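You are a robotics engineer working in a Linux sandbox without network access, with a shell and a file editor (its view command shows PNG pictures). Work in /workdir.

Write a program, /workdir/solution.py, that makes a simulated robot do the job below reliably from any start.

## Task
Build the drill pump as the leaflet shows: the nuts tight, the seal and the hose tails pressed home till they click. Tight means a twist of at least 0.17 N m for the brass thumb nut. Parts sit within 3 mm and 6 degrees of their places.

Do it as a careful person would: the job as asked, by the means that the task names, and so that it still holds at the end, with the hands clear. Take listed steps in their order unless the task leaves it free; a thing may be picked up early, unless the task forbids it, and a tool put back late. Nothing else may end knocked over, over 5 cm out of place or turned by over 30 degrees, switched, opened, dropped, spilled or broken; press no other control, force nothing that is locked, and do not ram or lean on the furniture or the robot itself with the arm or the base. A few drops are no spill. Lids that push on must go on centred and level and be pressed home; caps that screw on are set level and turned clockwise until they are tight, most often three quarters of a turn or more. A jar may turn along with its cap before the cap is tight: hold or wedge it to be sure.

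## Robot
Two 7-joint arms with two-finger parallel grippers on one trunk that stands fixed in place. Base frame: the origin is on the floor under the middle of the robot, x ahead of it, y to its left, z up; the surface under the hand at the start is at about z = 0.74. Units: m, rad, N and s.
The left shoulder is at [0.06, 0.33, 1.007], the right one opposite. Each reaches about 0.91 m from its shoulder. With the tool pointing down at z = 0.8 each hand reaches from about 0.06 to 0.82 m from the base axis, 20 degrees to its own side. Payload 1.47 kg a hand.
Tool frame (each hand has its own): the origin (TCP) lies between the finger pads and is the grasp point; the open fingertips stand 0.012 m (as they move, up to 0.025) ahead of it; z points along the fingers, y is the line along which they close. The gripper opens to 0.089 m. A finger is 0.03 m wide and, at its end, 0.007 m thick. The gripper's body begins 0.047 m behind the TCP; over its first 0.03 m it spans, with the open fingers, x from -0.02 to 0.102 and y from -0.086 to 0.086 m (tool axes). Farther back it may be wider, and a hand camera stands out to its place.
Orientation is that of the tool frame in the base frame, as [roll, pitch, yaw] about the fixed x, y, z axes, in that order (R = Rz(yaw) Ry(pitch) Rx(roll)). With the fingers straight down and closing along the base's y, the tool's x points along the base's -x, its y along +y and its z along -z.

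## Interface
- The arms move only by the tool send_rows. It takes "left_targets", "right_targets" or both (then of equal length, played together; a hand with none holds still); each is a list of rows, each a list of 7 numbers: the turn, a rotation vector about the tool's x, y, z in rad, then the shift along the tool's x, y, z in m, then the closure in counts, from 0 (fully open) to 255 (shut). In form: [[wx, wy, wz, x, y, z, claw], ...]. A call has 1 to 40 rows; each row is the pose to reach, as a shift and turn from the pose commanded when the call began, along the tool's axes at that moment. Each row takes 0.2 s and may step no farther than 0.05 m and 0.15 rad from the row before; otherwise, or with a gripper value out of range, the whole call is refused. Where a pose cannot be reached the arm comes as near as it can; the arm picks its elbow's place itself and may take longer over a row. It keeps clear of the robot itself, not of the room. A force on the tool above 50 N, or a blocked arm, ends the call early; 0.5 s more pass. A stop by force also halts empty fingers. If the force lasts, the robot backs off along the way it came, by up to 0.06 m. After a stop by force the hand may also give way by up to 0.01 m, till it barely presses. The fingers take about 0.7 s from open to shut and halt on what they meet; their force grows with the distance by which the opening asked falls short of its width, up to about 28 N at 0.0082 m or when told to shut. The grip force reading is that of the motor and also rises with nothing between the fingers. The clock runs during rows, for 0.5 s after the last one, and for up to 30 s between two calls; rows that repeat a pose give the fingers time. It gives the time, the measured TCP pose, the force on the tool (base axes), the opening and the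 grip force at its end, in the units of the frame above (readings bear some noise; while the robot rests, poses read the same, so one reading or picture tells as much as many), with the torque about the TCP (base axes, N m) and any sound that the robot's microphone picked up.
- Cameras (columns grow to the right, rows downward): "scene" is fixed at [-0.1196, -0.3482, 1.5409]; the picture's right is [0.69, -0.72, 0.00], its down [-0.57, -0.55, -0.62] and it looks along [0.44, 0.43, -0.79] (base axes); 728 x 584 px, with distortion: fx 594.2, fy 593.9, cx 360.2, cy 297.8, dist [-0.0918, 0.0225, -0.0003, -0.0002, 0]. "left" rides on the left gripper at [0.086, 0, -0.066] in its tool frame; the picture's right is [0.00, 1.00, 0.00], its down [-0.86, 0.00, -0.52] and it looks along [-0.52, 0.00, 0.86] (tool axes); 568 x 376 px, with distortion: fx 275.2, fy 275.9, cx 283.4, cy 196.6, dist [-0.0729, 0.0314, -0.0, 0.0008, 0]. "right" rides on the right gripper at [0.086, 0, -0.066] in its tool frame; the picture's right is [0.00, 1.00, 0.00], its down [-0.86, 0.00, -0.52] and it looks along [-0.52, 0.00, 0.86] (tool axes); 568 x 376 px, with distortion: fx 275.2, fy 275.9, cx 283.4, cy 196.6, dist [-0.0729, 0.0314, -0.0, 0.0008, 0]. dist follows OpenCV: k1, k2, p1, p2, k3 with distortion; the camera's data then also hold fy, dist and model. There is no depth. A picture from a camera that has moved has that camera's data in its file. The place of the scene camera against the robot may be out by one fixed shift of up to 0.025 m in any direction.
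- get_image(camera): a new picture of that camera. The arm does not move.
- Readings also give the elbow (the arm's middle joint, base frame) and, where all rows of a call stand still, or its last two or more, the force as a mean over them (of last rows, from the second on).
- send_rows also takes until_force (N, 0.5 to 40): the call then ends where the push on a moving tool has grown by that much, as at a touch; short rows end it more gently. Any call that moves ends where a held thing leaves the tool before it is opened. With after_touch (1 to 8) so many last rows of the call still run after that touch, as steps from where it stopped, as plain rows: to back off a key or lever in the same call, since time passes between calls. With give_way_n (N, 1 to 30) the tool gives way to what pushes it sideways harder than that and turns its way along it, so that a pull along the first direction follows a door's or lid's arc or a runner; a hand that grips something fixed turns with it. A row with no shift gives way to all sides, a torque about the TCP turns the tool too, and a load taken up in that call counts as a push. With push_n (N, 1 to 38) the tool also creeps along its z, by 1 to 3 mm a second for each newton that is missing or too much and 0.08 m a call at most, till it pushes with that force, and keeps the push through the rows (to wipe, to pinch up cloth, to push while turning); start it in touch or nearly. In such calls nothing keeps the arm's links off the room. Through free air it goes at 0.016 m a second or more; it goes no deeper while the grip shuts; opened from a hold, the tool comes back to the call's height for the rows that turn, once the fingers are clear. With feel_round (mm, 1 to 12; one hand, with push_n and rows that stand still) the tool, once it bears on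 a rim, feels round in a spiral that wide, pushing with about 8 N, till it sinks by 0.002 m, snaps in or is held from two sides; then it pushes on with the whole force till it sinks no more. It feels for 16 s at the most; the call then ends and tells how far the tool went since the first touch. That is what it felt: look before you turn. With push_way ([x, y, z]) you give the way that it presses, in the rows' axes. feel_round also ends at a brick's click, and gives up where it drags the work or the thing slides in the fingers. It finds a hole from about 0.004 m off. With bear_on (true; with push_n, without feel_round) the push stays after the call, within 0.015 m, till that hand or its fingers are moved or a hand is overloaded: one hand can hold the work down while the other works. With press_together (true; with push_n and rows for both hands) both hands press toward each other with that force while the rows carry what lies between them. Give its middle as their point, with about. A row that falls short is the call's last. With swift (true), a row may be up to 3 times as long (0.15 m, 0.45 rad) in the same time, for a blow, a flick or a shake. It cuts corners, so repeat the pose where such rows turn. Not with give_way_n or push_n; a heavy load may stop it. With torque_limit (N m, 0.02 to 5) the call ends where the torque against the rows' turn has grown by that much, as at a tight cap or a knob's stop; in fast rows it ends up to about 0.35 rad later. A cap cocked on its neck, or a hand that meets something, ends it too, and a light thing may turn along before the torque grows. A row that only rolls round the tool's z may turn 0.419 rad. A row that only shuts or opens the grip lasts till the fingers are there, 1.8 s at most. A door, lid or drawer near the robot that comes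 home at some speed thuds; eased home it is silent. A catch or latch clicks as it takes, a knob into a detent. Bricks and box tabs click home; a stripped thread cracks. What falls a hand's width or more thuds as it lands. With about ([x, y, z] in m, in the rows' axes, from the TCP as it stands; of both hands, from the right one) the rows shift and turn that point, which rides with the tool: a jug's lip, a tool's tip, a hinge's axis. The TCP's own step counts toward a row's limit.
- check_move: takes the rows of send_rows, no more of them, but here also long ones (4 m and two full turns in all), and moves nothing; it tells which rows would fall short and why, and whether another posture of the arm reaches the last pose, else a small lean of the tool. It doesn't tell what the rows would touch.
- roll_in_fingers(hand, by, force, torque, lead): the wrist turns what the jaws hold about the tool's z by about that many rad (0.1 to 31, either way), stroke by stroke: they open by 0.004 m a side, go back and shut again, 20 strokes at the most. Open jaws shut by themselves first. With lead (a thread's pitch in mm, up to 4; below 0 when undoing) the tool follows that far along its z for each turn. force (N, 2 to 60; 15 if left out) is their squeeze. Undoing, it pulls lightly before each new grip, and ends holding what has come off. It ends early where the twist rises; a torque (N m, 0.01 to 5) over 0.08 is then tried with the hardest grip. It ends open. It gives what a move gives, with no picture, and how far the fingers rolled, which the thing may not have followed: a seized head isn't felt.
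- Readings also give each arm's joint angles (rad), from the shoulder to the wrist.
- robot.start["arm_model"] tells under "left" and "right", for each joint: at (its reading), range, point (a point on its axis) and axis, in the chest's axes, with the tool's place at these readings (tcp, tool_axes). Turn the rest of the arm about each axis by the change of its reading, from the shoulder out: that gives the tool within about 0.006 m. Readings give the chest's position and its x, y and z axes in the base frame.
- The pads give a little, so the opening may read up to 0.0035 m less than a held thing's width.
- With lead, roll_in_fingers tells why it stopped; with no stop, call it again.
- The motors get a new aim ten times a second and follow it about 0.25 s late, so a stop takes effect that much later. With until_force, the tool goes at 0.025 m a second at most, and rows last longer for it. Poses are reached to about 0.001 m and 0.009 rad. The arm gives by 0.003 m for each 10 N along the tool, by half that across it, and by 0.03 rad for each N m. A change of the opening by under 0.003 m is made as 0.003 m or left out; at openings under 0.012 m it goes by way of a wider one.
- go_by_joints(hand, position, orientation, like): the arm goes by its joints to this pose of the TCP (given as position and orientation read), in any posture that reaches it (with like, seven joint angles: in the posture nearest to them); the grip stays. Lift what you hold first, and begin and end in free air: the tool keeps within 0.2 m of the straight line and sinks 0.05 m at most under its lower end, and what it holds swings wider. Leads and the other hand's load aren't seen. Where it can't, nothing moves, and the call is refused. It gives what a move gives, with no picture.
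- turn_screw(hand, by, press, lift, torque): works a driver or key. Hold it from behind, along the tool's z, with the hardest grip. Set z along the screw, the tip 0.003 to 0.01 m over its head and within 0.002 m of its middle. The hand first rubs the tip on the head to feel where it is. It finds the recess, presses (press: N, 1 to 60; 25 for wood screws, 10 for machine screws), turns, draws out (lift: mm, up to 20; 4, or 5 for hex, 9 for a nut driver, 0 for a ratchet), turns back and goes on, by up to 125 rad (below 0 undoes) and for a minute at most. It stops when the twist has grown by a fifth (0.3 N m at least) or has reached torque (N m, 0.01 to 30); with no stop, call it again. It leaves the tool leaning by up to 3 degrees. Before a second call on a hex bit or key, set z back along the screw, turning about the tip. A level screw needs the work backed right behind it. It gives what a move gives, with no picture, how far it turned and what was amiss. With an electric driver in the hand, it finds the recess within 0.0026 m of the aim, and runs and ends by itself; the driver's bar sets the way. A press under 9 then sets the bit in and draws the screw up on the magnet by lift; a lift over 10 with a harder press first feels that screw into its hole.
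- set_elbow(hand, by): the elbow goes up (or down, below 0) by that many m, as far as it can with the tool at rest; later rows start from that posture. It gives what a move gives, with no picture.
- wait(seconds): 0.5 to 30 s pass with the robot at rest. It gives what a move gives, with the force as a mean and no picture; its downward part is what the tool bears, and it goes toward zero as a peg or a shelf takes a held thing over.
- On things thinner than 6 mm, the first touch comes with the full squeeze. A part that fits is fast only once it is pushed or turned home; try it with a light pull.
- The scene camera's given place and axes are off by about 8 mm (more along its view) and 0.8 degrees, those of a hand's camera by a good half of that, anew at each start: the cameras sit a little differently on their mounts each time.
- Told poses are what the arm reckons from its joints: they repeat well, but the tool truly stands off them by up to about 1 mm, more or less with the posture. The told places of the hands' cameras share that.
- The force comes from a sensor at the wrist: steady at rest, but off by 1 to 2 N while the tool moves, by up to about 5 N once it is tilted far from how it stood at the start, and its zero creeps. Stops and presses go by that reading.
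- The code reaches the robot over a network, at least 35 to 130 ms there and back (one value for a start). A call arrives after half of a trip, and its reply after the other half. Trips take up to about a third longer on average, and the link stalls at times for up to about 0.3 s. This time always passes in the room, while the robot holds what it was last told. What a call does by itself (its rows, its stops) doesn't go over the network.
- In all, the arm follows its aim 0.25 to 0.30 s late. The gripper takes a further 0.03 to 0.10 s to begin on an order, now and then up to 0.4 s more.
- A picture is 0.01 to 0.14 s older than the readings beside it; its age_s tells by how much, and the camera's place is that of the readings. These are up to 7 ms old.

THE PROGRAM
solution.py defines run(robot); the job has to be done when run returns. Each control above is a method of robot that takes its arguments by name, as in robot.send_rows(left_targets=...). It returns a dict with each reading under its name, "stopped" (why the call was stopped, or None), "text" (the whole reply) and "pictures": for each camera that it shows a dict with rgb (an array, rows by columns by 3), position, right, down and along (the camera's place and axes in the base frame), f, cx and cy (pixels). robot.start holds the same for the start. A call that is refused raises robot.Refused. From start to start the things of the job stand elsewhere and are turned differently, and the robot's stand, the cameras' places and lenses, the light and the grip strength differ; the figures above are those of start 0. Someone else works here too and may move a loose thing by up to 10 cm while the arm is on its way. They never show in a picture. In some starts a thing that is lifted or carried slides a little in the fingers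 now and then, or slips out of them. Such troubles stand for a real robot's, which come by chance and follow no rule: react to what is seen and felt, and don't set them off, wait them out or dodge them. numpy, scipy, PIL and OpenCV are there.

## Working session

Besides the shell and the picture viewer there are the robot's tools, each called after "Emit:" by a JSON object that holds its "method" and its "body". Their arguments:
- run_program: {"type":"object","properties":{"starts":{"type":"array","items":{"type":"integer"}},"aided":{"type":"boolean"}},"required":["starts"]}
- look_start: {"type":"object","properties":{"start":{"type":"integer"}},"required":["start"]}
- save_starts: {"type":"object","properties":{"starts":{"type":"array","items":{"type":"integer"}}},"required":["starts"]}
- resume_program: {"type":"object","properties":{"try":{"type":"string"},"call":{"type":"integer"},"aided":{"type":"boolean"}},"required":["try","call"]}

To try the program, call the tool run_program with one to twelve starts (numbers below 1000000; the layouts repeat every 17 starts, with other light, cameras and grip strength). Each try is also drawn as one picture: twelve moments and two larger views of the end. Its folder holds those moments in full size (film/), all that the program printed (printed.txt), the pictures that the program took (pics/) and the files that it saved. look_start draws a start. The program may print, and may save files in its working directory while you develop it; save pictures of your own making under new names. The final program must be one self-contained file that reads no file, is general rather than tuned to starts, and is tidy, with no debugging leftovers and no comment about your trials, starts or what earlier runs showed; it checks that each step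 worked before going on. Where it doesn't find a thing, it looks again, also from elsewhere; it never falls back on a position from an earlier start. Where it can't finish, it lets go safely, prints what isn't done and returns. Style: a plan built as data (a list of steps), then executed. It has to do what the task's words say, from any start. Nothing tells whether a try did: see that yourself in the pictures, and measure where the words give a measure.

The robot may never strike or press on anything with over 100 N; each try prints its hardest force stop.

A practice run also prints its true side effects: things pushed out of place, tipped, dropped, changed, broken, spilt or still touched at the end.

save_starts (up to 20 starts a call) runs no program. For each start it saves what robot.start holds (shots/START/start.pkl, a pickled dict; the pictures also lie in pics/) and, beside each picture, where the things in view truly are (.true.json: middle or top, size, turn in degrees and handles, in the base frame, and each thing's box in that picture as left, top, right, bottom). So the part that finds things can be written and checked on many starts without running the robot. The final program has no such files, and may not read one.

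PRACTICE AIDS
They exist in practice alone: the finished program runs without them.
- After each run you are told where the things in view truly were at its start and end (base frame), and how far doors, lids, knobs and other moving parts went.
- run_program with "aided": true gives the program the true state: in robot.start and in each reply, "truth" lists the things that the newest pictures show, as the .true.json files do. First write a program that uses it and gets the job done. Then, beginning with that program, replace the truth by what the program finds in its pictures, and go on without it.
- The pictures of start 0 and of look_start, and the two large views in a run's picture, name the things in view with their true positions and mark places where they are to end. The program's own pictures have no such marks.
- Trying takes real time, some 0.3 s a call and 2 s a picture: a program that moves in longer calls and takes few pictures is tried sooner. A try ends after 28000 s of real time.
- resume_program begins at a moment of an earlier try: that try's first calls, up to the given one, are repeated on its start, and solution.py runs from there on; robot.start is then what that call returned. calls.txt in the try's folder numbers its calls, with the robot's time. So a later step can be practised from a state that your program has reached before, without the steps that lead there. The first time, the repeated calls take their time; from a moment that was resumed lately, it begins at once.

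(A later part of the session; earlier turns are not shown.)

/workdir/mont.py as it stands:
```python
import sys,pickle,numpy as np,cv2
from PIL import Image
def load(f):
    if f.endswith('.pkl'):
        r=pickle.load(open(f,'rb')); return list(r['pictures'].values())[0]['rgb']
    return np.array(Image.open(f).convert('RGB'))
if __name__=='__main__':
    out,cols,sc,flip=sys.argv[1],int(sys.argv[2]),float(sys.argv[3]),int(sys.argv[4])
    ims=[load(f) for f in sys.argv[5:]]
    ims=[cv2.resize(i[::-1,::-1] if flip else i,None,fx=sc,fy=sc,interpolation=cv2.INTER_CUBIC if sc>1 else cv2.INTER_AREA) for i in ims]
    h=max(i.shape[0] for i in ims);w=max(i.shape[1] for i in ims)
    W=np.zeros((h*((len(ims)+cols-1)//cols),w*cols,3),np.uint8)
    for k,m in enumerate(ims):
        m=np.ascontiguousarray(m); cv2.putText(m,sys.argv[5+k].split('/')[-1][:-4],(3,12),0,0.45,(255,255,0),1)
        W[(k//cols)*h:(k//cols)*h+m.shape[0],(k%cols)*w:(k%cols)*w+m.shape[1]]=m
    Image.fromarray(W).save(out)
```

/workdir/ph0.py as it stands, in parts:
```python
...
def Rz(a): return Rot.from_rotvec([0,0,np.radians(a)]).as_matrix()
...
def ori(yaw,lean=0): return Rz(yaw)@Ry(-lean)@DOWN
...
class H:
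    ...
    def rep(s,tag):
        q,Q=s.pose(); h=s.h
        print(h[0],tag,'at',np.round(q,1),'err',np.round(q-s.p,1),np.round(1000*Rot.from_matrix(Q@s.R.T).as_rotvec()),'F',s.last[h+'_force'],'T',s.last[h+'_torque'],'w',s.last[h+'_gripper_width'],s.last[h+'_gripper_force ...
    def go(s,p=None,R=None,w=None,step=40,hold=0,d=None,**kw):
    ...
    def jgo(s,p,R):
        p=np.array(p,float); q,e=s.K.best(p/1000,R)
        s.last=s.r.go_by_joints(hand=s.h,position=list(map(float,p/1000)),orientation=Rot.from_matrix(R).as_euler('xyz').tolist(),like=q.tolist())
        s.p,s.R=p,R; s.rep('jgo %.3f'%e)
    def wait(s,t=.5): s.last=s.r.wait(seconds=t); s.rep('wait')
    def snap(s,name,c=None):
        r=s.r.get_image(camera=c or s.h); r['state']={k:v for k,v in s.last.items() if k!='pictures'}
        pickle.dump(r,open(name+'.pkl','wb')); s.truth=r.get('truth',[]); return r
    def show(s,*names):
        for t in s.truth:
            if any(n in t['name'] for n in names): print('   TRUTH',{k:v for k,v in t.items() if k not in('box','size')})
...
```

```bash
cd /workdir && grep -v TRUTH runs/005_start0/printed.txt | cut -c1-260 | head -30; tail -5 runs/005_start0/calls.txt; python3 mont.py v/a.png 3 1 1 runs/005_start0/{a0,a1,a2,a3,v0a,v0b,v1b,v1c}.pkl
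```

```text
r jgo 0.000 at [ 300.2 -450.   999.6] err [ 0.2  0.  -0.4] [-0. -4. -0.] F [0.3, 0.3, 0.1] T [-0.04, 0.05, 0.0] w 0.0888 0.1 t 4.8 [] {}
l jgo 0.000 at [276.9 -24.9 900.1] err [-0.1  0.1  0.1] [ 3.  2. -3.] F [0.1, 0.3, 0.0] T [-0.05, 0.02, 0.0] w 0.0888 0.0 t 10.3 [] {}
l go at [277.  -24.9 900.2] err [0.  0.1 0.2] [ 3.  2. -3.] F [-0.1, 0.3, 0.0] T [-0.06, -0.02, -0.01] w 0.0399 0.2 t 11.6 [] {}
l go{'until_force': 5} at [276.7 -25.2 819.7] err [-0.3 -0.2  0.4] [ 3.  2. -3.] F [-0.2, 0.1, 0.1] T [-0.01, -0.02, 0.01] w 0.0399 0.1 t 15.7 [] {}
l go at [276.6 -25.1 819.7] err [-0.4 -0.1  0.4] [ 3.  2. -3.] F [-0.1, 0.4, 0.2] T [-0.05, -0.01, 0.01] w 0.0099 27.8 t 17.0 [] {}
l go at [276.3 -23.5 888.3] err [-0.7  1.5 -1. ] [ 6.  5. -3.] F [0.1, 0.3, -4.0] T [-0.03, 0.01, 0.0] w 0.0099 27.8 t 18.0 [] {}
l wait at [276.8 -24.8 889. ] err [-0.2  0.2 -0.3] [ 3.  2. -3.] F [0.0, 0.1, -4.4] T [-0.02, 0.0, 0.0] w 0.0099 28.2 t 19.2 [] {}
l jgo 0.000 at [423.4  20.3 881.6] err [-0.1  0.3 -0.4] [3. 2. 2.] F [-0.1, 0.1, -4.3] T [-0.01, -0.03, 0.01] w 0.0099 28.1 t 21.1 [] {}
l go{'until_force': 4} at [423.3  20.1 844. ] err [-0.2  0.1 -0.3] [3. 2. 4.] F [0.0, 0.2, -3.9] T [-0.03, 0.01, 0.01] w 0.0099 27.6 t 23.4 [] {}
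l go at [424.8  20.2 844.7] err [-0.2  0.2  0.4] [3. 0. 4.] F [-0.1, 0.0, -4.2] T [0.0, -0.01, -0.01] w 0.0099 28.1 t 24.3 [] {}
l go{'until_force': 4} at [424.8  20.3 826.5] err [-0.2  0.3  2.2] [3. 0. 4.] F [0.1, -0.1, -3.0] T [-0.01, -0.02, 0.01] w 0.0099 28.4 t 26.0 ["stopped in row 1 (left hand): the force on the tool changed by as much as was asked; the commanded pose now lies on 
l wait at [424.8  20.3 826.5] err [0. 0. 0.] [3. 0. 4.] F [0.1, -0.2, -3.0] T [-0.01, -0.01, 0.0] w 0.0099 27.8 t 27.2 [] {}
l go at [424.9  20.3 826.5] err [0.1 0.  0. ] [3. 0. 4.] F [0.1, 0.1, -0.1] T [-0.02, 0.02, 0.0] w 0.0297 0.0 t 28.4 [] {}
l go at [424.6  20.1 886.6] err [-0.2 -0.2  0.1] [2. 0. 4.] F [0.0, 0.2, 0.5] T [-0.04, 0.01, 0.0] w 0.0297 0.0 t 29.4 [] {}
l jgo 0.000 at [294.4 135.1 845.8] err [-0.1  0.1 -0.2] [ 2. -2.  4.] F [0.2, 0.1, 0.2] T [-0.01, 0.03, -0.01] w 0.0297 0.1 t 31.4 [] {}
l go at [294.5 135.1 845.7] err [ 0.   0.1 -0.3] [4. 0. 4.] F [0.1, 0.1, 0.0] T [-0.02, 0.01, 0.0] w 0.0195 0.0 t 32.4 [] {}
l go{'until_force': 5} at [294.2 135.4 791.1] err [-0.3  0.4 -0.1] [4. 0. 4.] F [0.0, 0.3, 0.1] T [-0.07, 0.01, 0.01] w 0.0195 0.0 t 35.3 [] {}
l go at [294.1 135.5 791.1] err [-0.4  0.5 -0.1] [4. 0. 4.] F [-0.1, 0.3, 0.1] T [-0.05, 0.0, 0.0] w 0.005 25.8 t 36.4 [] {}
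l go at [294.1 135.2 881.3] err [-0.4  0.2  0.1] [4. 0. 4.] F [-0.2, 0.1, -0.4] T [-0.02, -0.03, 0.0] w 0.005 25.9 t 37.7 [] {}
l jgo 0.000 at [447.9  19.6 871.4] err [ 0.1 -0.4  0.2] [ 2. -2.  4.] F [-0.2, 0.1, 0.2] T [-0.04, -0.02, 0.0] w 0.005 26.0 t 39.5 [] {}
l go{'until_force': 3} at [447.4  20.2 817.8] err [-0.4  0.2 -0.4] [4. 0. 4.] F [-0.1, 0.1, -0.1] T [-0.03, -0.02, 0.0] w 0.005 26.1 t 42.3 [] {}
l wait at [447.5  20.2 818.1] err [-0.3  0.2 -0.1] [4. 0. 4.] F [-0.2, 0.1, 0.0] T [-0.03, -0.03, 0.0] w 0.005 25.9 t 43.4 [] {}
l go at [447.5  20.2 818.1] err [-0.3  0.2 -0.1] [4. 0. 4.] F [-0.1, 0.0, 0.0] T [-0.02, -0.02, 0.0] w 0.0139 0.0 t 44.6 [] {}
l go at [447.1  19.8 877.9] err [-0.7 -0.2 -0.3] [2. 0. 4.] F [0.1, 0.2, 0.0] T [-0.02, 0.02, 0.0] w 0.0139 0.0 t 45.7 [] {}
l jgo 0.000 at [294.4 180.1 845.8] err [-0.1  0.1 -0.2] [2. 0. 4.] F [0.0, 0.1, 0.1] T [-0.03, -0.01, 0.0] w 0.0139 0.1 t 47.8 [] {}
l go at [294.4 180.1 845.7] err [-0.1  0.1 -0.3] [4. 0. 4.] F [-0.1, 0.3, 0.0] T [-0.05, -0.01, 0.0] w 0.0201 0.0 t 48.8 [] {}
l go{'until_force': 5} at [294.2 180.1 791.3] err [-0.3  0.1  0.1] [4. 0. 4.] F [0.1, 0.3, 0.1] T [-0.04, 0.01, 0.01] w 0.0201 0.0 t 51.7 [] {}
l go at [294.1 180.2 791.2] err [-0.4  0.2  0. ] [4. 0. 4.] F [-0.1, 0.3, 0.0] T [-0.05, -0.02, 0.01] w 0.005 25.8 t 52.8 [] {}
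l go at [294. 180. 881.] err [-0.5  0.  -0.2] [4. 0. 4.] F [0.0, 0.1, -0.1] T [-0.03, 0.0, -0.01] w 0.005 26.2 t 54.1 [] {}
l jgo 0.000 at [425.2  43.  871.1] err [ 0.2  0.2 -0.1] [-4.  0. -4.] F [-0.1, 0.2, -0.3] T [-0.03, 0.0, 0.01] w 0.005 26.5 t 57.0 [] {}
41 60.9 s wait
42 61.0 s get_image
43 62.1 s send_rows
44 63.2 s send_rows
45 63.3 s get_image
```

View /workdir/v/a.png

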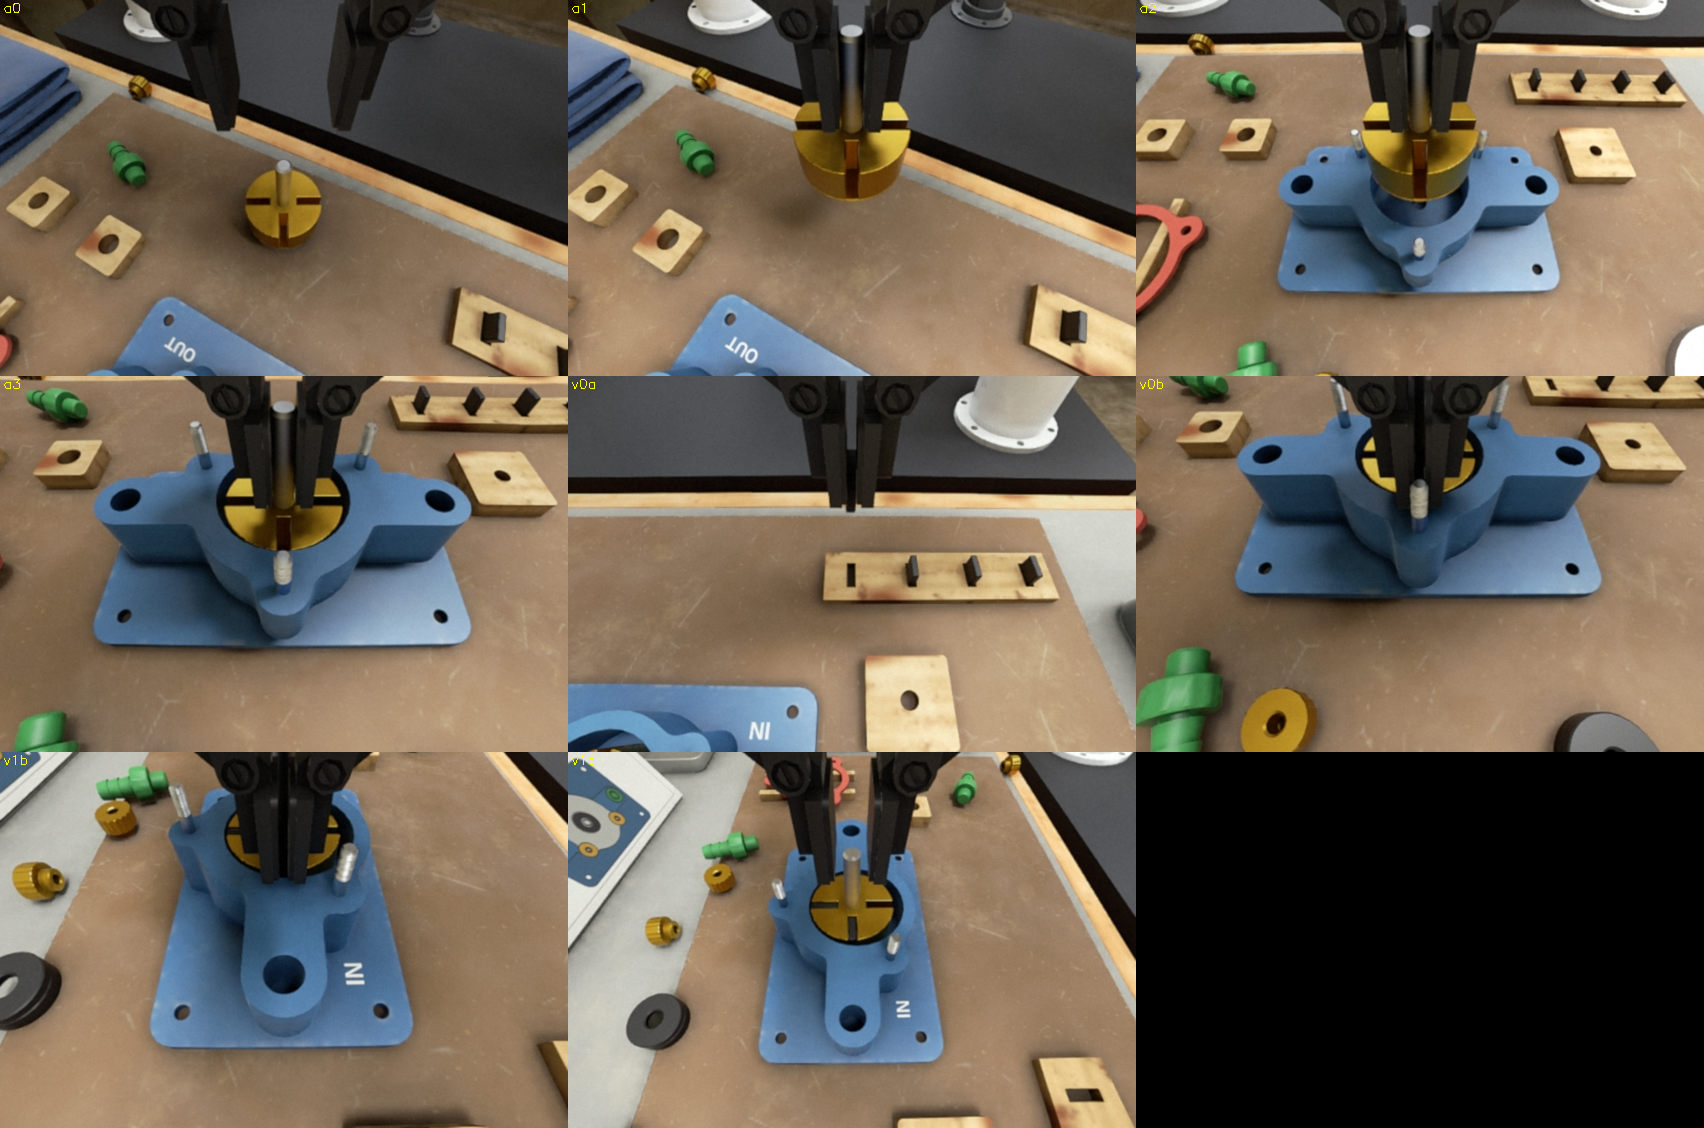

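```bash
cd /workdir && cat > tB.py <<'E'
def run(robot):
    L=H(robot,'left'); R=H(robot,'right'); B=np.array([425,20,752.])
    for k,a in ((2,0),(3,90)):
        v=np.array([290,135+45*k,776.])
        L.jgo(v+[-4.5,0,70],ori(180)); L.go(w=20); L.go(v+[-4.5,0,24.2-9],until_force=5); L.go(w=0); L.go(d=[0,0,90])
        c=B-Rz(a)@[18.5+4.5,0,0]
        L.jgo(c+[0,0,40+24+15.2+40],ori(180+a)); L.go(c+[0,0,40+24+15.2-13],until_force=3)
        L.go(w=14); L.go(d=[0,0,60])
    L.snap('v'); L.show('vane','rotor','body')
    # gasket: wall at angle 180 (between rails), closing along x
    G=np.array([470,-185,762.]); o=ori(270)
    L.jgo(G+[-39,0,80],o); L.go(w=24); L.snap('g0'); L.go(G+[-39,0,24.5-0.5],until_force=4); L.go(w=0); L.go(d=[0,0,90]); L.wait(); L.snap('g1'); L.show('gasket')
    L.jgo(B+[-39,0,24+95],o); L.snap('g2'); L.show('gasket','body')
    L.go(B+[-39,0,24+68]); L.snap('g3'); L.show('gasket','body')
    L.go(B+[-39,0,24+42],until_force=3); L.snap('g4'); L.show('gasket','body'); L.go(w=16); L.go(d=[0,0,70]); L.snap('g5'); L.show('gasket','body')
    # cover: axis 7 mm from the box centre, against the ear
    e=Rz(65+90)@[1,0,0]; C=np.array([541,209,752.])-6.5*e
    L.jgo(C+[0,0,100],ori(180+35)); L.go(w=50); L.snap('c0'); L.go(C+[0,0,9+24.9],until_force=4); L.go(w=0); L.go(d=[0,0,110]); L.wait(); L.snap('c1'); L.show('cover')
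    L.jgo(B+[0,0,34+100],ori(180)); L.snap('c2'); L.show('cover','body')
    L.go(B+[0,0,34+42],until_force=4); L.wait(); L.snap('c3'); L.show('cover','body','gasket')
E
cat ph0.py tB.py > solution.py
```

```text
(no output)
```

Emit:
{"method": "resume_program", "body": {"try": "runs/005_start0", "call": 44, "aided": true}}

```text
start 0: the program ran to its end; ended at 133 s after 49 calls; force stops 0; side effects: vp cover is still touched; picture: runs/006_start0/film.png
truly, at the start (base frame, m): pump rotor middle [0.277, -0.025, 0.791], turned 117.0 degrees; pump vane middle [0.29, 0.27, 0.764], turned 0.0 degrees; pump vane middle [0.29, 0.225, 0.764], turned 0.0 degrees; pump vane middle [0.29, 0.18, 0.764], turned 0.0 degrees; pump vane middle [0.29, 0.135, 0.764], turned 0.0 degrees; pump gasket middle [0.477, -0.185, 0.763], turned -90.0 degrees; pump cover middle [0.541, 0.209, 0.763], turned 65.0 degrees; brass thumb nut middle [0.54, -0.031, 0.761], turned 85.0 degrees; brass thumb nut middle [0.581, 0.014, 0.751], turned 97.0 degrees; brass thumb nut middle [0.209, -0.246, 0.751], turned 98.0 degrees; shaft seal middle [0.554, 0.09, 0.758], turned 69.0 degrees; hose tail middle [0.541, -0.075, 0.764], turned 17.0 degrees; hose tail middle [0.298, -0.172, 0.764], turned -110.0 degrees; pump body middle [0.426, 0.02, 0.784], turned -90.0 degrees; pump parts board middle [0.39, 0.02, 0.753], turned -90.0 degrees; chalk reel middle [0.495, -0.366, 0.794], turned -78.0 degrees
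truly, at the end (base frame, m): pump rotor middle [0.425, 0.02, 0.798], turned 90.0 degrees; pump gasket middle [0.432, 0.02, 0.794], turned -90.0 degrees; pump cover middle [0.422, 0.026, 0.806], turned 31.0 degrees; brass thumb nut middle [0.54, -0.031, 0.761], turned 85.0 degrees; brass thumb nut middle [0.581, 0.014, 0.751], turned 97.0 degrees; brass thumb nut middle [0.209, -0.246, 0.751], turned 98.0 degrees; shaft seal middle [0.554, 0.09, 0.758], turned 69.0 degrees; hose tail middle [0.538, -0.069, 0.765], turned 106.0 degrees; hose tail middle [0.293, -0.168, 0.765], turned 160.0 degrees; pump body middle [0.426, 0.02, 0.784], turned -90.0 degrees; pump parts board middle [0.39, 0.02, 0.753], turned -90.0 degrees; earplug box middle [0.375, -0.365, 0.791], turned -98.0 degrees; folded blue work t-shirt middle [0.404, -0.449, 0.769], turned -89.0 degrees; folded blue work t-shirt middle [0.421, -0.444, 0.749], turned -91.0 degrees; chalk reel middle [0.495, -0.366, 0.794], turned -78.0 degrees; drill pump leaflet middle [0.758, 0.007, 0.873], turned -97.0 degrees
0165 0.0 t 114.7 [] {}
l go at [386.1  20.7 901.2] err [-0.6  1.  -0.5] [ 0.  1. -2.] F [0.2, 0.3, -0.2] T [-0.05, 0.03, -0.01] w 0.0165 0.0 t 115.8 [] {}
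   TRUTH {'name': 'pump gasket', 'centre': [0.432, 0.02, 0.794], 'yaw': -90.0, 'tilt': 0, 'foot_top_z': [0.792, 0.795]}
   TRUTH {'name': 'pump body', 'centre': [0.426, 0.02, 0.784], 'yaw': -90.0, 'tilt': 0, 'foot_top_z': [0.752, 0.816]}
l jgo 0.000 at [547.4 206.6 851.9] err [ 0.5  0.3 -0.1] [-0. -0.  0.] F [0.0, 0.5, 0.0] T [-0.06, 0.01, 0.0] w 0.0165 0.1 t 118.5 [] {}
l go at [547.3 206.4 852.1] err [0.4 0.1 0.1] [ 1. -2.  0.] F [-0.2, 0.3, -0.3] T [-0.05, -0.01, 0.01] w 0.0492 0.1 t 119.8 [] {}
l go{'until_force': 4} at [546.7 206.1 785.7] err [-0.2 -0.2 -0.2] [ 2. -1.  0.] F [-0.1, 0.4, -0.1] T [-0.06, -0.02, 0.01] w 0.0492 0.0 t 123.2 [] {}
l go at [546.6 206.2 785.8] err [-0.3 -0.1 -0.1] [ 2. -1.  0.] F [-0.1, 0.4, 0.1] T [-0.02, -0.02, -0.02] w 0.0271 28.1 t 124.5 [] {}
l go at [546.2 206.3 895.4] err [-0.7  0.  -0.5] [1. 1. 0.] F [-0.2, 0.0, -1.8] T [-0.01, -0.02, 0.0] w 0.0271 28.0 t 125.8 [] {}
l wait at [546.6 206.2 895.9] err [-0.3 -0.1  0. ] [ 2. -1.  0.] F [-0.1, 0.1, -1.6] T [-0.02, -0.02, 0.0] w 0.0271 27.9 t 126.9 [] {}
   TRUTH {'name': 'pump cover', 'centre': [0.541, 0.21, 0.873], 'yaw': 65.0, 'tilt': 0, 'foot_top_z': [0.862, 0.884]}
l jgo 0.000 at [424.6  20.1 885.5] err [-0.4  0.1 -0.5] [-2.  3. -2.] F [-0.1, 0.4, -1.7] T [-0.05, 0.01, 0.0] w 0.0271 27.7 t 128.4 [] {}
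   TRUTH {'name': 'pump cover', 'centre': [0.422, 0.026, 0.863], 'yaw': 30.0, 'tilt': 0, 'foot_top_z': [0.851, 0.874]}
   TRUTH {'name': 'pump body', 'centre': [0.426, 0.02, 0.784], 'yaw': -90.0, 'tilt': 0, 'foot_top_z': [0.752, 0.816]}
l go{'until_force': 4} at [424.5  19.8 828.8] err [-0.5 -0.2  0.8] [-2.  3.  0.] F [-0.2, 0.2, 0.3] T [-0.08, 0.04, -0.01] w 0.0271 27.5 t 132.0 ["stopped in row 2 (left hand): the force on the tool changed by as much as was asked; the commanded pose now lies on the row's line, as far along as the tool got"] {}
l wait at [424.5  19.8 828.8] err [0. 0. 0.] [-2.  3.  0.] F [-0.1, 0.3, 0.1] T [-0.03, 0.0, 0.02] w 0.0271 27.4 t 133.1 [] {}
   TRUTH {'name': 'pump gasket', 'centre': [0.432, 0.02, 0.794], 'yaw': -90.0, 'tilt': 0, 'foot_top_z': [0.792, 0.795]}
   TRUTH {'name': 'pump cover', 'centre': [0.422, 0.026, 0.806], 'yaw': 31.0, 'tilt': 0, 'foot_top_z': [0.795, 0.817]}
   TRUTH {'name': 'pump body', 'centre': [0.426, 0.02, 0.784], 'yaw': -90.0, 'tilt': 0, 'foot_top_z': [0.752, 0.816]}
```

```bash
cd /workdir && cut -c1-230 runs/006_start0/printed.txt | sed -n '14,42p'; tail -3 runs/006_start0/calls.txt; python3 mont.py v/a.png 3 1 1 runs/006_start0/{v,g0,g1,g2,g3,g4,g5,c0,c1,c2,c3}.pkl
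```

```text
l go at [285.5 269.8 881.2] err [ 0.  -0.2 -0. ] [ 1. -0. -2.] F [-0.1, 0.2, -0.2] T [-0.04, -0.02, 0.0] w 0.005 26.3 t 89.4 [] {}
l jgo 0.000 at [424.8  -3.7 870.9] err [-0.2 -0.7 -0.3] [ 2.  2. -2.] F [-0.1, 0.1, -0.6] T [-0.03, -0.01, 0.0] w 0.005 26.5 t 92.5 [] {}
l go{'until_force': 3} at [424.5  -3.1 829.9] err [-0.5 -0.1 11.7] [ 2.  2. -2.] F [-0.2, 0.3, -0.3] T [-0.05, -0.03, 0.0] w 0.005 26.5 t 95.4 ["stopped in row 2 (left hand): the force on the tool changed by as much as was asked; 
l go at [424.7  -3.3 830.2] err [ 0.2 -0.2  0.3] [ 0.  1. -2.] F [-0.1, 0.2, -0.3] T [-0.04, -0.02, 0.0] w 0.0139 0.1 t 96.5 [] {}
l go at [424.7  -2.2 889.8] err [ 0.2  0.9 -0.1] [ 0.  1. -2.] F [-0.2, 0.4, -0.4] T [-0.07, -0.03, 0.0] w 0.0139 0.1 t 97.6 [] {}
   TRUTH {'name': 'pump rotor', 'centre': [0.425, 0.02, 0.798], 'yaw': 90.0, 'tilt': 0, 'foot_top_z': [0.759, 0.838]}
   TRUTH {'name': 'pump vane', 'centre': [0.425, 0.001, 0.78], 'yaw': 90.0, 'tilt': 0, 'foot_top_z': [0.768, 0.792]}
   TRUTH {'name': 'pump vane', 'centre': [0.406, 0.02, 0.78], 'yaw': -1.0, 'tilt': 0, 'foot_top_z': [0.768, 0.792]}
   TRUTH {'name': 'pump vane', 'centre': [0.425, 0.039, 0.78], 'yaw': 89.0, 'tilt': 0, 'foot_top_z': [0.768, 0.792]}
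   TRUTH {'name': 'pump vane', 'centre': [0.443, 0.02, 0.78], 'yaw': 0.0, 'tilt': 0, 'foot_top_z': [0.768, 0.792]}
   TRUTH {'name': 'pump body', 'centre': [0.426, 0.02, 0.784], 'yaw': -90.0, 'tilt': 0, 'foot_top_z': [0.752, 0.816]}
l jgo 0.000 at [ 431.6 -184.5  842.9] err [0.6 0.5 0.9] [ 0.  1. -2.] F [0.1, 0.4, -0.3] T [-0.07, 0.02, 0.0] w 0.0139 0.2 t 100.2 [] {}
l go at [ 430.7 -185.   841.5] err [-0.3  0.  -0.5] [ 0.  2. -2.] F [0.0, 0.3, 0.0] T [-0.06, 0.01, 0.01] w 0.0241 0.0 t 102.0 [] {}
l go{'until_force': 4} at [ 430.7 -185.1  785.8] err [-0.3 -0.1 -0.2] [ 0.  2. -2.] F [0.0, 0.3, -0.1] T [-0.04, 0.0, 0.0] w 0.0241 0.2 t 105.1 [] {}
l go at [ 430.6 -185.1  786. ] err [-0.4 -0.1  0. ] [ 0.  2. -2.] F [-0.3, 0.4, 0.1] T [-0.05, -0.02, 0.01] w 0.0106 27.9 t 106.4 [] {}
l go at [ 430.6 -184.9  875.4] err [-0.4  0.1 -0.6] [ 2.  2. -2.] F [0.0, 0.1, -0.7] T [-0.03, 0.03, 0.01] w 0.0106 27.7 t 107.7 [] {}
l wait at [ 430.6 -185.1  875.4] err [-0.4 -0.1 -0.6] [ 0.  2. -2.] F [-0.1, 0.2, -0.3] T [-0.04, -0.01, 0.0] w 0.0106 28.4 t 108.8 [] {}
   TRUTH {'name': 'pump gasket', 'centre': [0.475, -0.185, 0.853], 'yaw': -90.0, 'tilt': 0, 'foot_top_z': [0.851, 0.855]}
l jgo 0.000 at [386.4  20.3 871.2] err [0.4 0.3 0.2] [ 0.  1. -2.] F [-0.4, -0.1, -0.2] T [0.0, -0.05, -0.01] w 0.0106 27.7 t 110.8 [] {}
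   TRUTH {'name': 'pump gasket', 'centre': [0.431, 0.02, 0.848], 'yaw': -90.0, 'tilt': 0, 'foot_top_z': [0.847, 0.85]}
   TRUTH {'name': 'pump body', 'centre': [0.426, 0.02, 0.784], 'yaw': -90.0, 'tilt': 0, 'foot_top_z': [0.752, 0.816]}
l go at [386.   20.8 843.7] err [ 0.   0.8 -0.3] [ 2.  2. -2.] F [0.0, 0.2, 0.0] T [-0.02, 0.02, 0.0] w 0.0106 28.2 t 111.8 [] {}
   TRUTH {'name': 'pump gasket', 'centre': [0.431, 0.021, 0.821], 'yaw': -90.0, 'tilt': 0, 'foot_top_z': [0.82, 0.823]}
   TRUTH {'name': 'pump body', 'centre': [0.426, 0.02, 0.784], 'yaw': -90.0, 'tilt': 0, 'foot_top_z': [0.752, 0.816]}
l go{'until_force': 3} at [386.7  19.7 831.7] err [ 0.7 -0.3 13.7] [ 0.  1. -2.] F [0.2, 0.4, -0.1] T [-0.08, -0.05, 0.01] w 0.0106 28.4 t 113.5 ["stopped in row 1 (left hand): the force on the tool changed by as much as was asked
   TRUTH {'name': 'pump gasket', 'centre': [0.431, 0.02, 0.809], 'yaw': -90.0, 'tilt': 0, 'foot_top_z': [0.807, 0.811]}
   TRUTH {'name': 'pump body', 'centre': [0.426, 0.02, 0.784], 'yaw': -90.0, 'tilt': 0, 'foot_top_z': [0.752, 0.816]}
l go at [386.   20.5 831.4] err [-0.7  0.8 -0.3] [ 0.  1. -2.] F [-0.1, 0.3, -0.3] T [-0.06, -0.02, -0.01] w 0.0165 0.0 t 114.7 [] {}
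l go at [386.1  20.7 901.2] err [-0.6  1.  -0.5] [ 0.  1. -2.] F [0.2, 0.3, -0.2] T [-0.05, 0.03, -0.01] w 0.0165 0.0 t 115.8 [] {}
91 132.0 s send_rows
92 133.1 s wait
93 133.2 s get_image
```

View /workdir/v/a.png

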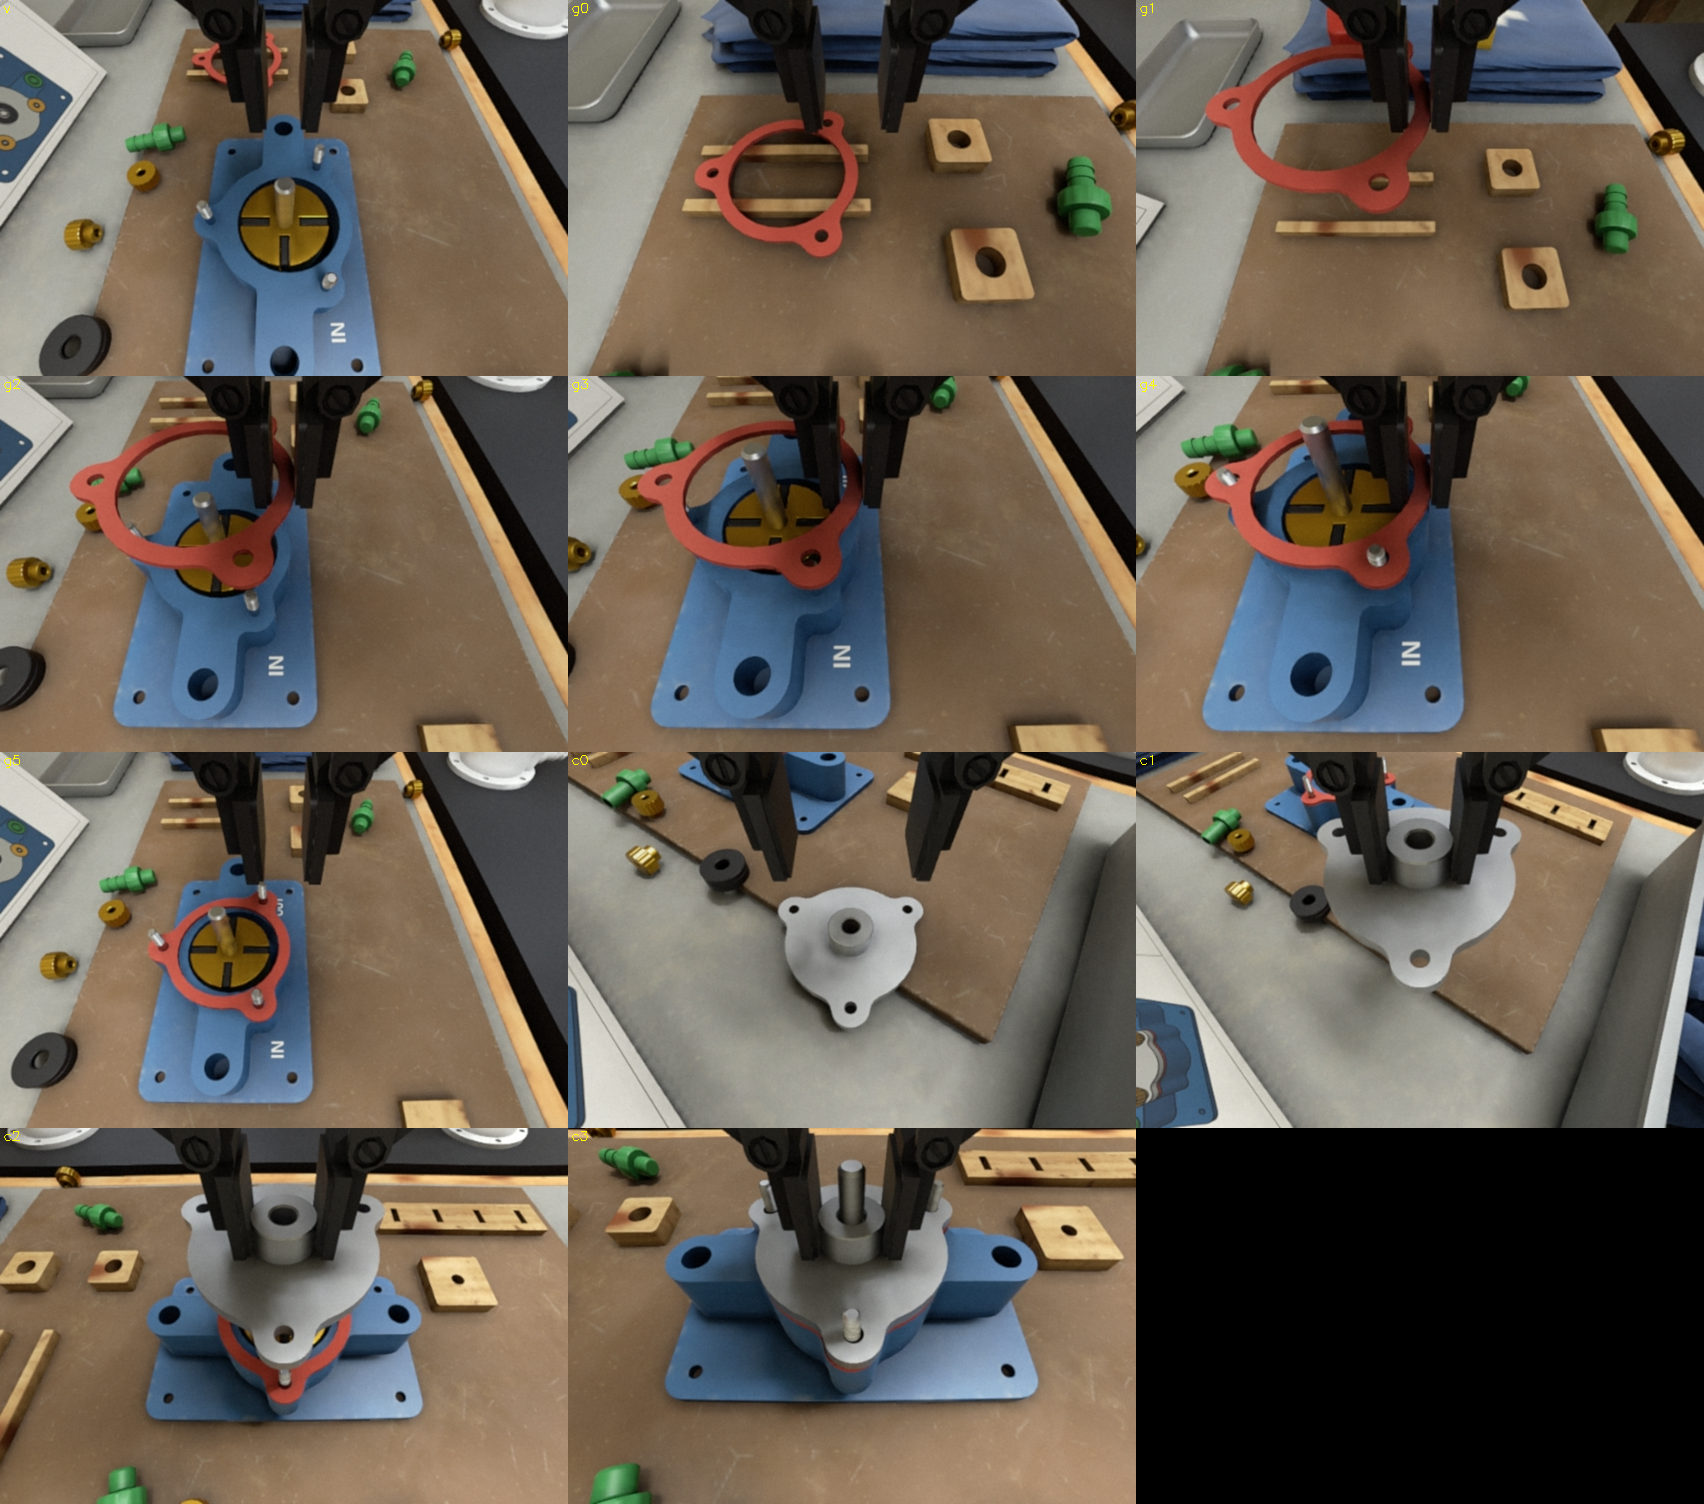

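```bash
cd /workdir && cat > tC.py <<'E'
def run(robot):
    L=H(robot,'left'); R=H(robot,'right'); B=np.array([425,20,752.])
    L.go(w=45); L.go(d=[0,0,70])
    N=np.array([540,-31,752.]); o=ori(180)
    L.jgo(N+[0,0,90],o); L.go(w=36); L.snap('n0'); L.show('nut','tail')
    L.go(N+[0,0,6+24.9],until_force=4); L.go(w=0); L.go(d=[0,0,90]); L.snap('n1'); L.show('nut')
    S=B+[46,0,0]
    L.jgo(S+[0,0,64+31+15],o); L.snap('n2'); L.show('nut','body')
    L.go(S+[0,0,50+31],until_force=4); L.wait(); L.snap('n3'); L.show('nut','body')
    for k in range(6):
        L.last=robot.roll_in_fingers(hand='left',by=3.1,force=15,torque=0.25,lead=1); L.rep('roll'); L.snap('r%d'%k); L.show('nut','body')
        if 'twist' in L.last['text']: print(L.last['text'])
E
cat ph0.py tC.py > solution.py
```

```text
(no output)
```

Emit:
{"method": "resume_program", "body": {"try": "runs/006_start0", "call": 93, "aided": true}}

```text
start 0: the program ran to its end; ended at 263 s after 26 calls; force stops 0; side effects: none; picture: runs/007_start0/film.png
truly, at the start (base frame, m): pump rotor middle [0.277, -0.025, 0.791], turned 117.0 degrees; pump vane middle [0.29, 0.27, 0.764], turned 0.0 degrees; pump vane middle [0.29, 0.225, 0.764], turned 0.0 degrees; pump vane middle [0.29, 0.18, 0.764], turned 0.0 degrees; pump vane middle [0.29, 0.135, 0.764], turned 0.0 degrees; pump gasket middle [0.477, -0.185, 0.763], turned -90.0 degrees; pump cover middle [0.541, 0.209, 0.763], turned 65.0 degrees; brass thumb nut middle [0.54, -0.031, 0.761], turned 85.0 degrees; brass thumb nut middle [0.581, 0.014, 0.751], turned 97.0 degrees; brass thumb nut middle [0.209, -0.246, 0.751], turned 98.0 degrees; shaft seal middle [0.554, 0.09, 0.758], turned 69.0 degrees; hose tail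 middle [0.541, -0.075, 0.764], turned 17.0 degrees; hose tail middle [0.298, -0.172, 0.764], turned -110.0 degrees; pump body middle [0.426, 0.02, 0.784], turned -90.0 degrees; pump parts board middle [0.39, 0.02, 0.753], turned -90.0 degrees; chalk reel middle [0.495, -0.366, 0.794], turned -78.0 degrees
truly, at the end (base frame, m): pump rotor middle [0.424, 0.02, 0.798], turned 90.0 degrees; pump gasket middle [0.432, 0.02, 0.794], turned -90.0 degrees; pump cover middle [0.421, 0.027, 0.806], turned 31.0 degrees; brass thumb nut middle [0.471, 0.021, 0.814], turned 100.0 degrees; brass thumb nut middle [0.581, 0.014, 0.751], turned 97.0 degrees; brass thumb nut middle [0.209, -0.246, 0.751], turned 98.0 degrees; shaft seal middle [0.554, 0.09, 0.758], turned 69.0 degrees; hose tail middle [0.537, -0.069, 0.764], turned 107.0 degrees; hose tail middle [0.294, -0.165, 0.765], turned 160.0 degrees; pump body middle [0.426, 0.02, 0.784], turned -90.0 degrees; pump parts board middle [0.39, 0.02, 0.753], turned -90.0 degrees; earplug box middle [0.375, -0.365, 0.791], turned -98.0 degrees; folded blue work t-shirt middle [0.404, -0.449, 0.769], turned -89.0 degrees; folded blue work t-shirt middle [0.421, -0.444, 0.749], turned -91.0 degrees; drill pump leaflet middle [0.758, 0.007, 0.873], turned -97.0 degrees; chalk reel middle [0.495, -0.366, 0.794], turned -78.0 degrees
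_z': [0.807, 0.825]}
   TRUTH {'name': 'brass thumb nut', 'centre': [0.581, 0.014, 0.751], 'yaw': 97.0, 'tilt': 90, 'foot_top_z': [0.74, 0.763]}
   TRUTH {'name': 'brass thumb nut', 'centre': [0.209, -0.246, 0.751], 'yaw': 98.0, 'tilt': 90, 'foot_top_z': [0.735, 0.768]}
   TRUTH {'name': 'pump body', 'centre': [0.426, 0.02, 0.784], 'yaw': -90.0, 'tilt': 0, 'foot_top_z': [0.752, 0.816]}
l roll at [470.4  20.3 840.3] err [-0.8  0.4 -1.1] [  -3.  -13. 2295.] F [0.1, 0.1, 0.3] T [-0.02, 0.02, 0.02] w 0.0353 0.1 t 218.3 ['fingers rolled: 3.107', 'strokes: 3'] {'fingers rolled': 3.107, 'strokes': 3}
   TRUTH {'name': 'brass thumb nut', 'centre': [0.471, 0.021, 0.815], 'yaw': 94.0, 'tilt': 0, 'foot_top_z': [0.806, 0.824]}
   TRUTH {'name': 'brass thumb nut', 'centre': [0.581, 0.014, 0.751], 'yaw': 97.0, 'tilt': 90, 'foot_top_z': [0.74, 0.763]}
   TRUTH {'name': 'brass thumb nut', 'centre': [0.209, -0.246, 0.751], 'yaw': 98.0, 'tilt': 90, 'foot_top_z': [0.735, 0.768]}
   TRUTH {'name': 'pump body', 'centre': [0.426, 0.02, 0.784], 'yaw': -90.0, 'tilt': 0, 'foot_top_z': [0.752, 0.816]}
l roll at [470.4  20.7 840.5] err [-0.8  0.8 -0.9] [  -9.   -4. 2352.] F [0.2, -0.2, 0.3] T [0.02, 0.04, 0.0] w 0.0353 0.1 t 240.7 ['fingers rolled: 3.107', 'strokes: 3'] {'fingers rolled': 3.107, 'strokes': 3}
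   TRUTH {'name': 'brass thumb nut', 'centre': [0.471, 0.021, 0.815], 'yaw': -83.0, 'tilt': 0, 'foot_top_z': [0.806, 0.824]}
   TRUTH {'name': 'brass thumb nut', 'centre': [0.581, 0.014, 0.751], 'yaw': 97.0, 'tilt': 90, 'foot_top_z': [0.74, 0.763]}
   TRUTH {'name': 'brass thumb nut', 'centre': [0.209, -0.246, 0.751], 'yaw': 98.0, 'tilt': 90, 'foot_top_z': [0.735, 0.768]}
   TRUTH {'name': 'pump body', 'centre': [0.426, 0.021, 0.784], 'yaw': -90.0, 'tilt': 0, 'foot_top_z': [0.752, 0.816]}
l roll at [470.5  20.7 840.3] err [-0.7  0.8 -1.1] [  -8.    5. 2414.] F [0.3, 0.0, 0.0] T [0.0, 0.06, 0.0] w 0.0353 0.1 t 263.3 ['fingers rolled: 3.107', 'strokes: 3'] {'fingers rolled': 3.107, 'strokes': 3}
   TRUTH {'name': 'brass thumb nut', 'centre': [0.471, 0.021, 0.814], 'yaw': 100.0, 'tilt': 0, 'foot_top_z': [0.805, 0.823]}
   TRUTH {'name': 'brass thumb nut', 'centre': [0.581, 0.014, 0.751], 'yaw': 97.0, 'tilt': 90, 'foot_top_z': [0.74, 0.763]}
   TRUTH {'name': 'brass thumb nut', 'centre': [0.209, -0.246, 0.751], 'yaw': 98.0, 'tilt': 90, 'foot_top_z': [0.735, 0.768]}
   TRUTH {'name': 'pump body', 'centre': [0.426, 0.02, 0.784], 'yaw': -90.0, 'tilt': 0, 'foot_top_z': [0.752, 0.816]}
```

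```bash
cd /workdir && grep -v -E "0.581|0.209|hose|pump body" runs/007_start0/printed.txt | cut -c1-260; tail -3 runs/007_start0/calls.txt; python3 mont.py v/a.png 3 1 1 runs/007_start0/{n0,n1,n2,n3,r0,r5}.pkl
```

```text
l go at [424.4  20.  829.1] err [0. 0. 0.] [0. 0. 0.] F [0.1, 0.2, 0.1] T [-0.03, 0.02, 0.01] w 0.0449 0.0 t 134.4 [] {}
l go at [424.4  19.9 899. ] err [ 0.  -0.1 -0.1] [-2. -2.  0.] F [-0.2, 0.0, 0.1] T [-0.01, -0.01, 0.0] w 0.0449 0.0 t 135.4 [] {}
l jgo 0.000 at [540.4 -31.1 841.8] err [ 0.4 -0.1 -0.2] [ 0.  5. -0.] F [-0.2, 0.3, 0.0] T [-0.05, -0.04, 0.0] w 0.0449 0.1 t 136.9 [] {}
l go at [540.  -31.  841.9] err [ 0.   0.  -0.1] [-2.  5.  0.] F [-0.1, 0.3, -0.1] T [-0.05, 0.0, 0.0] w 0.0356 0.1 t 138.0 [] {}
   TRUTH {'name': 'brass thumb nut', 'centre': [0.54, -0.031, 0.761], 'yaw': 85.0, 'tilt': 0, 'foot_top_z': [0.752, 0.77]}
l go{'until_force': 4} at [541.3 -29.9 785.5] err [1.3 1.1 2.6] [-2.  5.  0.] F [0.3, 0.6, 0.7] T [-0.05, -0.01, 0.01] w 0.0356 0.0 t 141.6 ["stopped in row 2 (left hand): the force on the tool changed by as much as was asked; the commanded pose now lies on th
l go at [540.2 -31.1 785. ] err [-1.1 -1.2 -0.5] [-2.  5.  0.] F [0.1, 0.4, -0.1] T [-0.06, 0.02, -0.01] w 0.0241 27.9 t 142.7 [] {}
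l go at [540.2 -30.7 875.7] err [-1.1 -0.8  0.2] [-2.  5.  0.] F [0.0, 0.2, -0.4] T [-0.02, -0.01, 0.0] w 0.0241 28.0 t 144.1 [] {}
   TRUTH {'name': 'brass thumb nut', 'centre': [0.54, -0.031, 0.852], 'yaw': 84.0, 'tilt': 0, 'foot_top_z': [0.843, 0.861]}
l jgo 0.000 at [471.2  20.2 862.4] err [0.2 0.2 0.4] [-2.  5.  0.] F [-0.1, 0.3, -0.5] T [-0.05, 0.01, 0.0] w 0.0241 28.3 t 145.6 [] {}
   TRUTH {'name': 'brass thumb nut', 'centre': [0.471, 0.02, 0.838], 'yaw': 84.0, 'tilt': 0, 'foot_top_z': [0.829, 0.847]}
l go{'until_force': 4} at [471.2  19.9 841.4] err [ 0.2 -0.1  8.4] [-2.  5.  0.] F [-0.1, 0.3, 0.5] T [-0.03, -0.01, 0.01] w 0.0241 27.3 t 147.6 ["stopped in row 1 (left hand): the force on the tool changed by as much as was asked; the commanded pose now lies 
l wait at [471.2  19.9 841.4] err [0. 0. 0.] [-2.  5.  0.] F [0.1, 0.3, 0.2] T [-0.03, 0.0, 0.02] w 0.0241 28.2 t 148.7 [] {}
   TRUTH {'name': 'brass thumb nut', 'centre': [0.471, 0.02, 0.817], 'yaw': 84.0, 'tilt': 0, 'foot_top_z': [0.808, 0.826]}
l roll at [470.8  19.8 840.9] err [-0.4 -0.1 -0.5] [ 0.000e+00 -1.000e+00 -3.096e+03] F [0.0, 0.2, -0.1] T [-0.03, 0.01, 0.0] w 0.036 0.0 t 156.9 ['fingers rolled: 3.107', 'strokes: 2'] {'fingers rolled': 3.107, 'strokes': 2}
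   TRUTH {'name': 'brass thumb nut', 'centre': [0.471, 0.02, 0.817], 'yaw': -94.0, 'tilt': 0, 'foot_top_z': [0.808, 0.826]}
l roll at [470.8  20.4 840.6] err [-0.4  0.5 -0.8] [-5.000e+00  2.000e+00 -3.035e+03] F [0.0, 0.1, 0.1] T [-0.02, 0.01, 0.0] w 0.0356 0.1 t 179.6 ['fingers rolled: 3.107', 'strokes: 3'] {'fingers rolled': 3.107, 'strokes': 3}
   TRUTH {'name': 'brass thumb nut', 'centre': [0.471, 0.02, 0.816], 'yaw': 89.0, 'tilt': 0, 'foot_top_z': [0.807, 0.825]}
l roll at [470.5  20.4 840.5] err [-0.7  0.5 -0.9] [ 1.000e+00 -8.000e+00  2.234e+03] F [0.0, 0.1, 0.1] T [-0.03, 0.0, 0.0] w 0.036 0.2 t 195.4 ['fingers rolled: 3.107', 'strokes: 2'] {'fingers rolled': 3.107, 'strokes': 2}
   TRUTH {'name': 'brass thumb nut', 'centre': [0.471, 0.021, 0.816], 'yaw': -89.0, 'tilt': 0, 'foot_top_z': [0.807, 0.825]}
l roll at [470.4  20.3 840.3] err [-0.8  0.4 -1.1] [  -3.  -13. 2295.] F [0.1, 0.1, 0.3] T [-0.02, 0.02, 0.02] w 0.0353 0.1 t 218.3 ['fingers rolled: 3.107', 'strokes: 3'] {'fingers rolled': 3.107, 'strokes': 3}
   TRUTH {'name': 'brass thumb nut', 'centre': [0.471, 0.021, 0.815], 'yaw': 94.0, 'tilt': 0, 'foot_top_z': [0.806, 0.824]}
l roll at [470.4  20.7 840.5] err [-0.8  0.8 -0.9] [  -9.   -4. 2352.] F [0.2, -0.2, 0.3] T [0.02, 0.04, 0.0] w 0.0353 0.1 t 240.7 ['fingers rolled: 3.107', 'strokes: 3'] {'fingers rolled': 3.107, 'strokes': 3}
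   TRUTH {'name': 'brass thumb nut', 'centre': [0.471, 0.021, 0.815], 'yaw': -83.0, 'tilt': 0, 'foot_top_z': [0.806, 0.824]}
l roll at [470.5  20.7 840.3] err [-0.7  0.8 -1.1] [  -8.    5. 2414.] F [0.3, 0.0, 0.0] T [0.0, 0.06, 0.0] w 0.0353 0.1 t 263.3 ['fingers rolled: 3.107', 'strokes: 3'] {'fingers rolled': 3.107, 'strokes': 3}
   TRUTH {'name': 'brass thumb nut', 'centre': [0.471, 0.021, 0.814], 'yaw': 100.0, 'tilt': 0, 'foot_top_z': [0.805, 0.823]}
117 240.8 s get_image
118 263.3 s roll_in_fingers
119 263.4 s get_image
```

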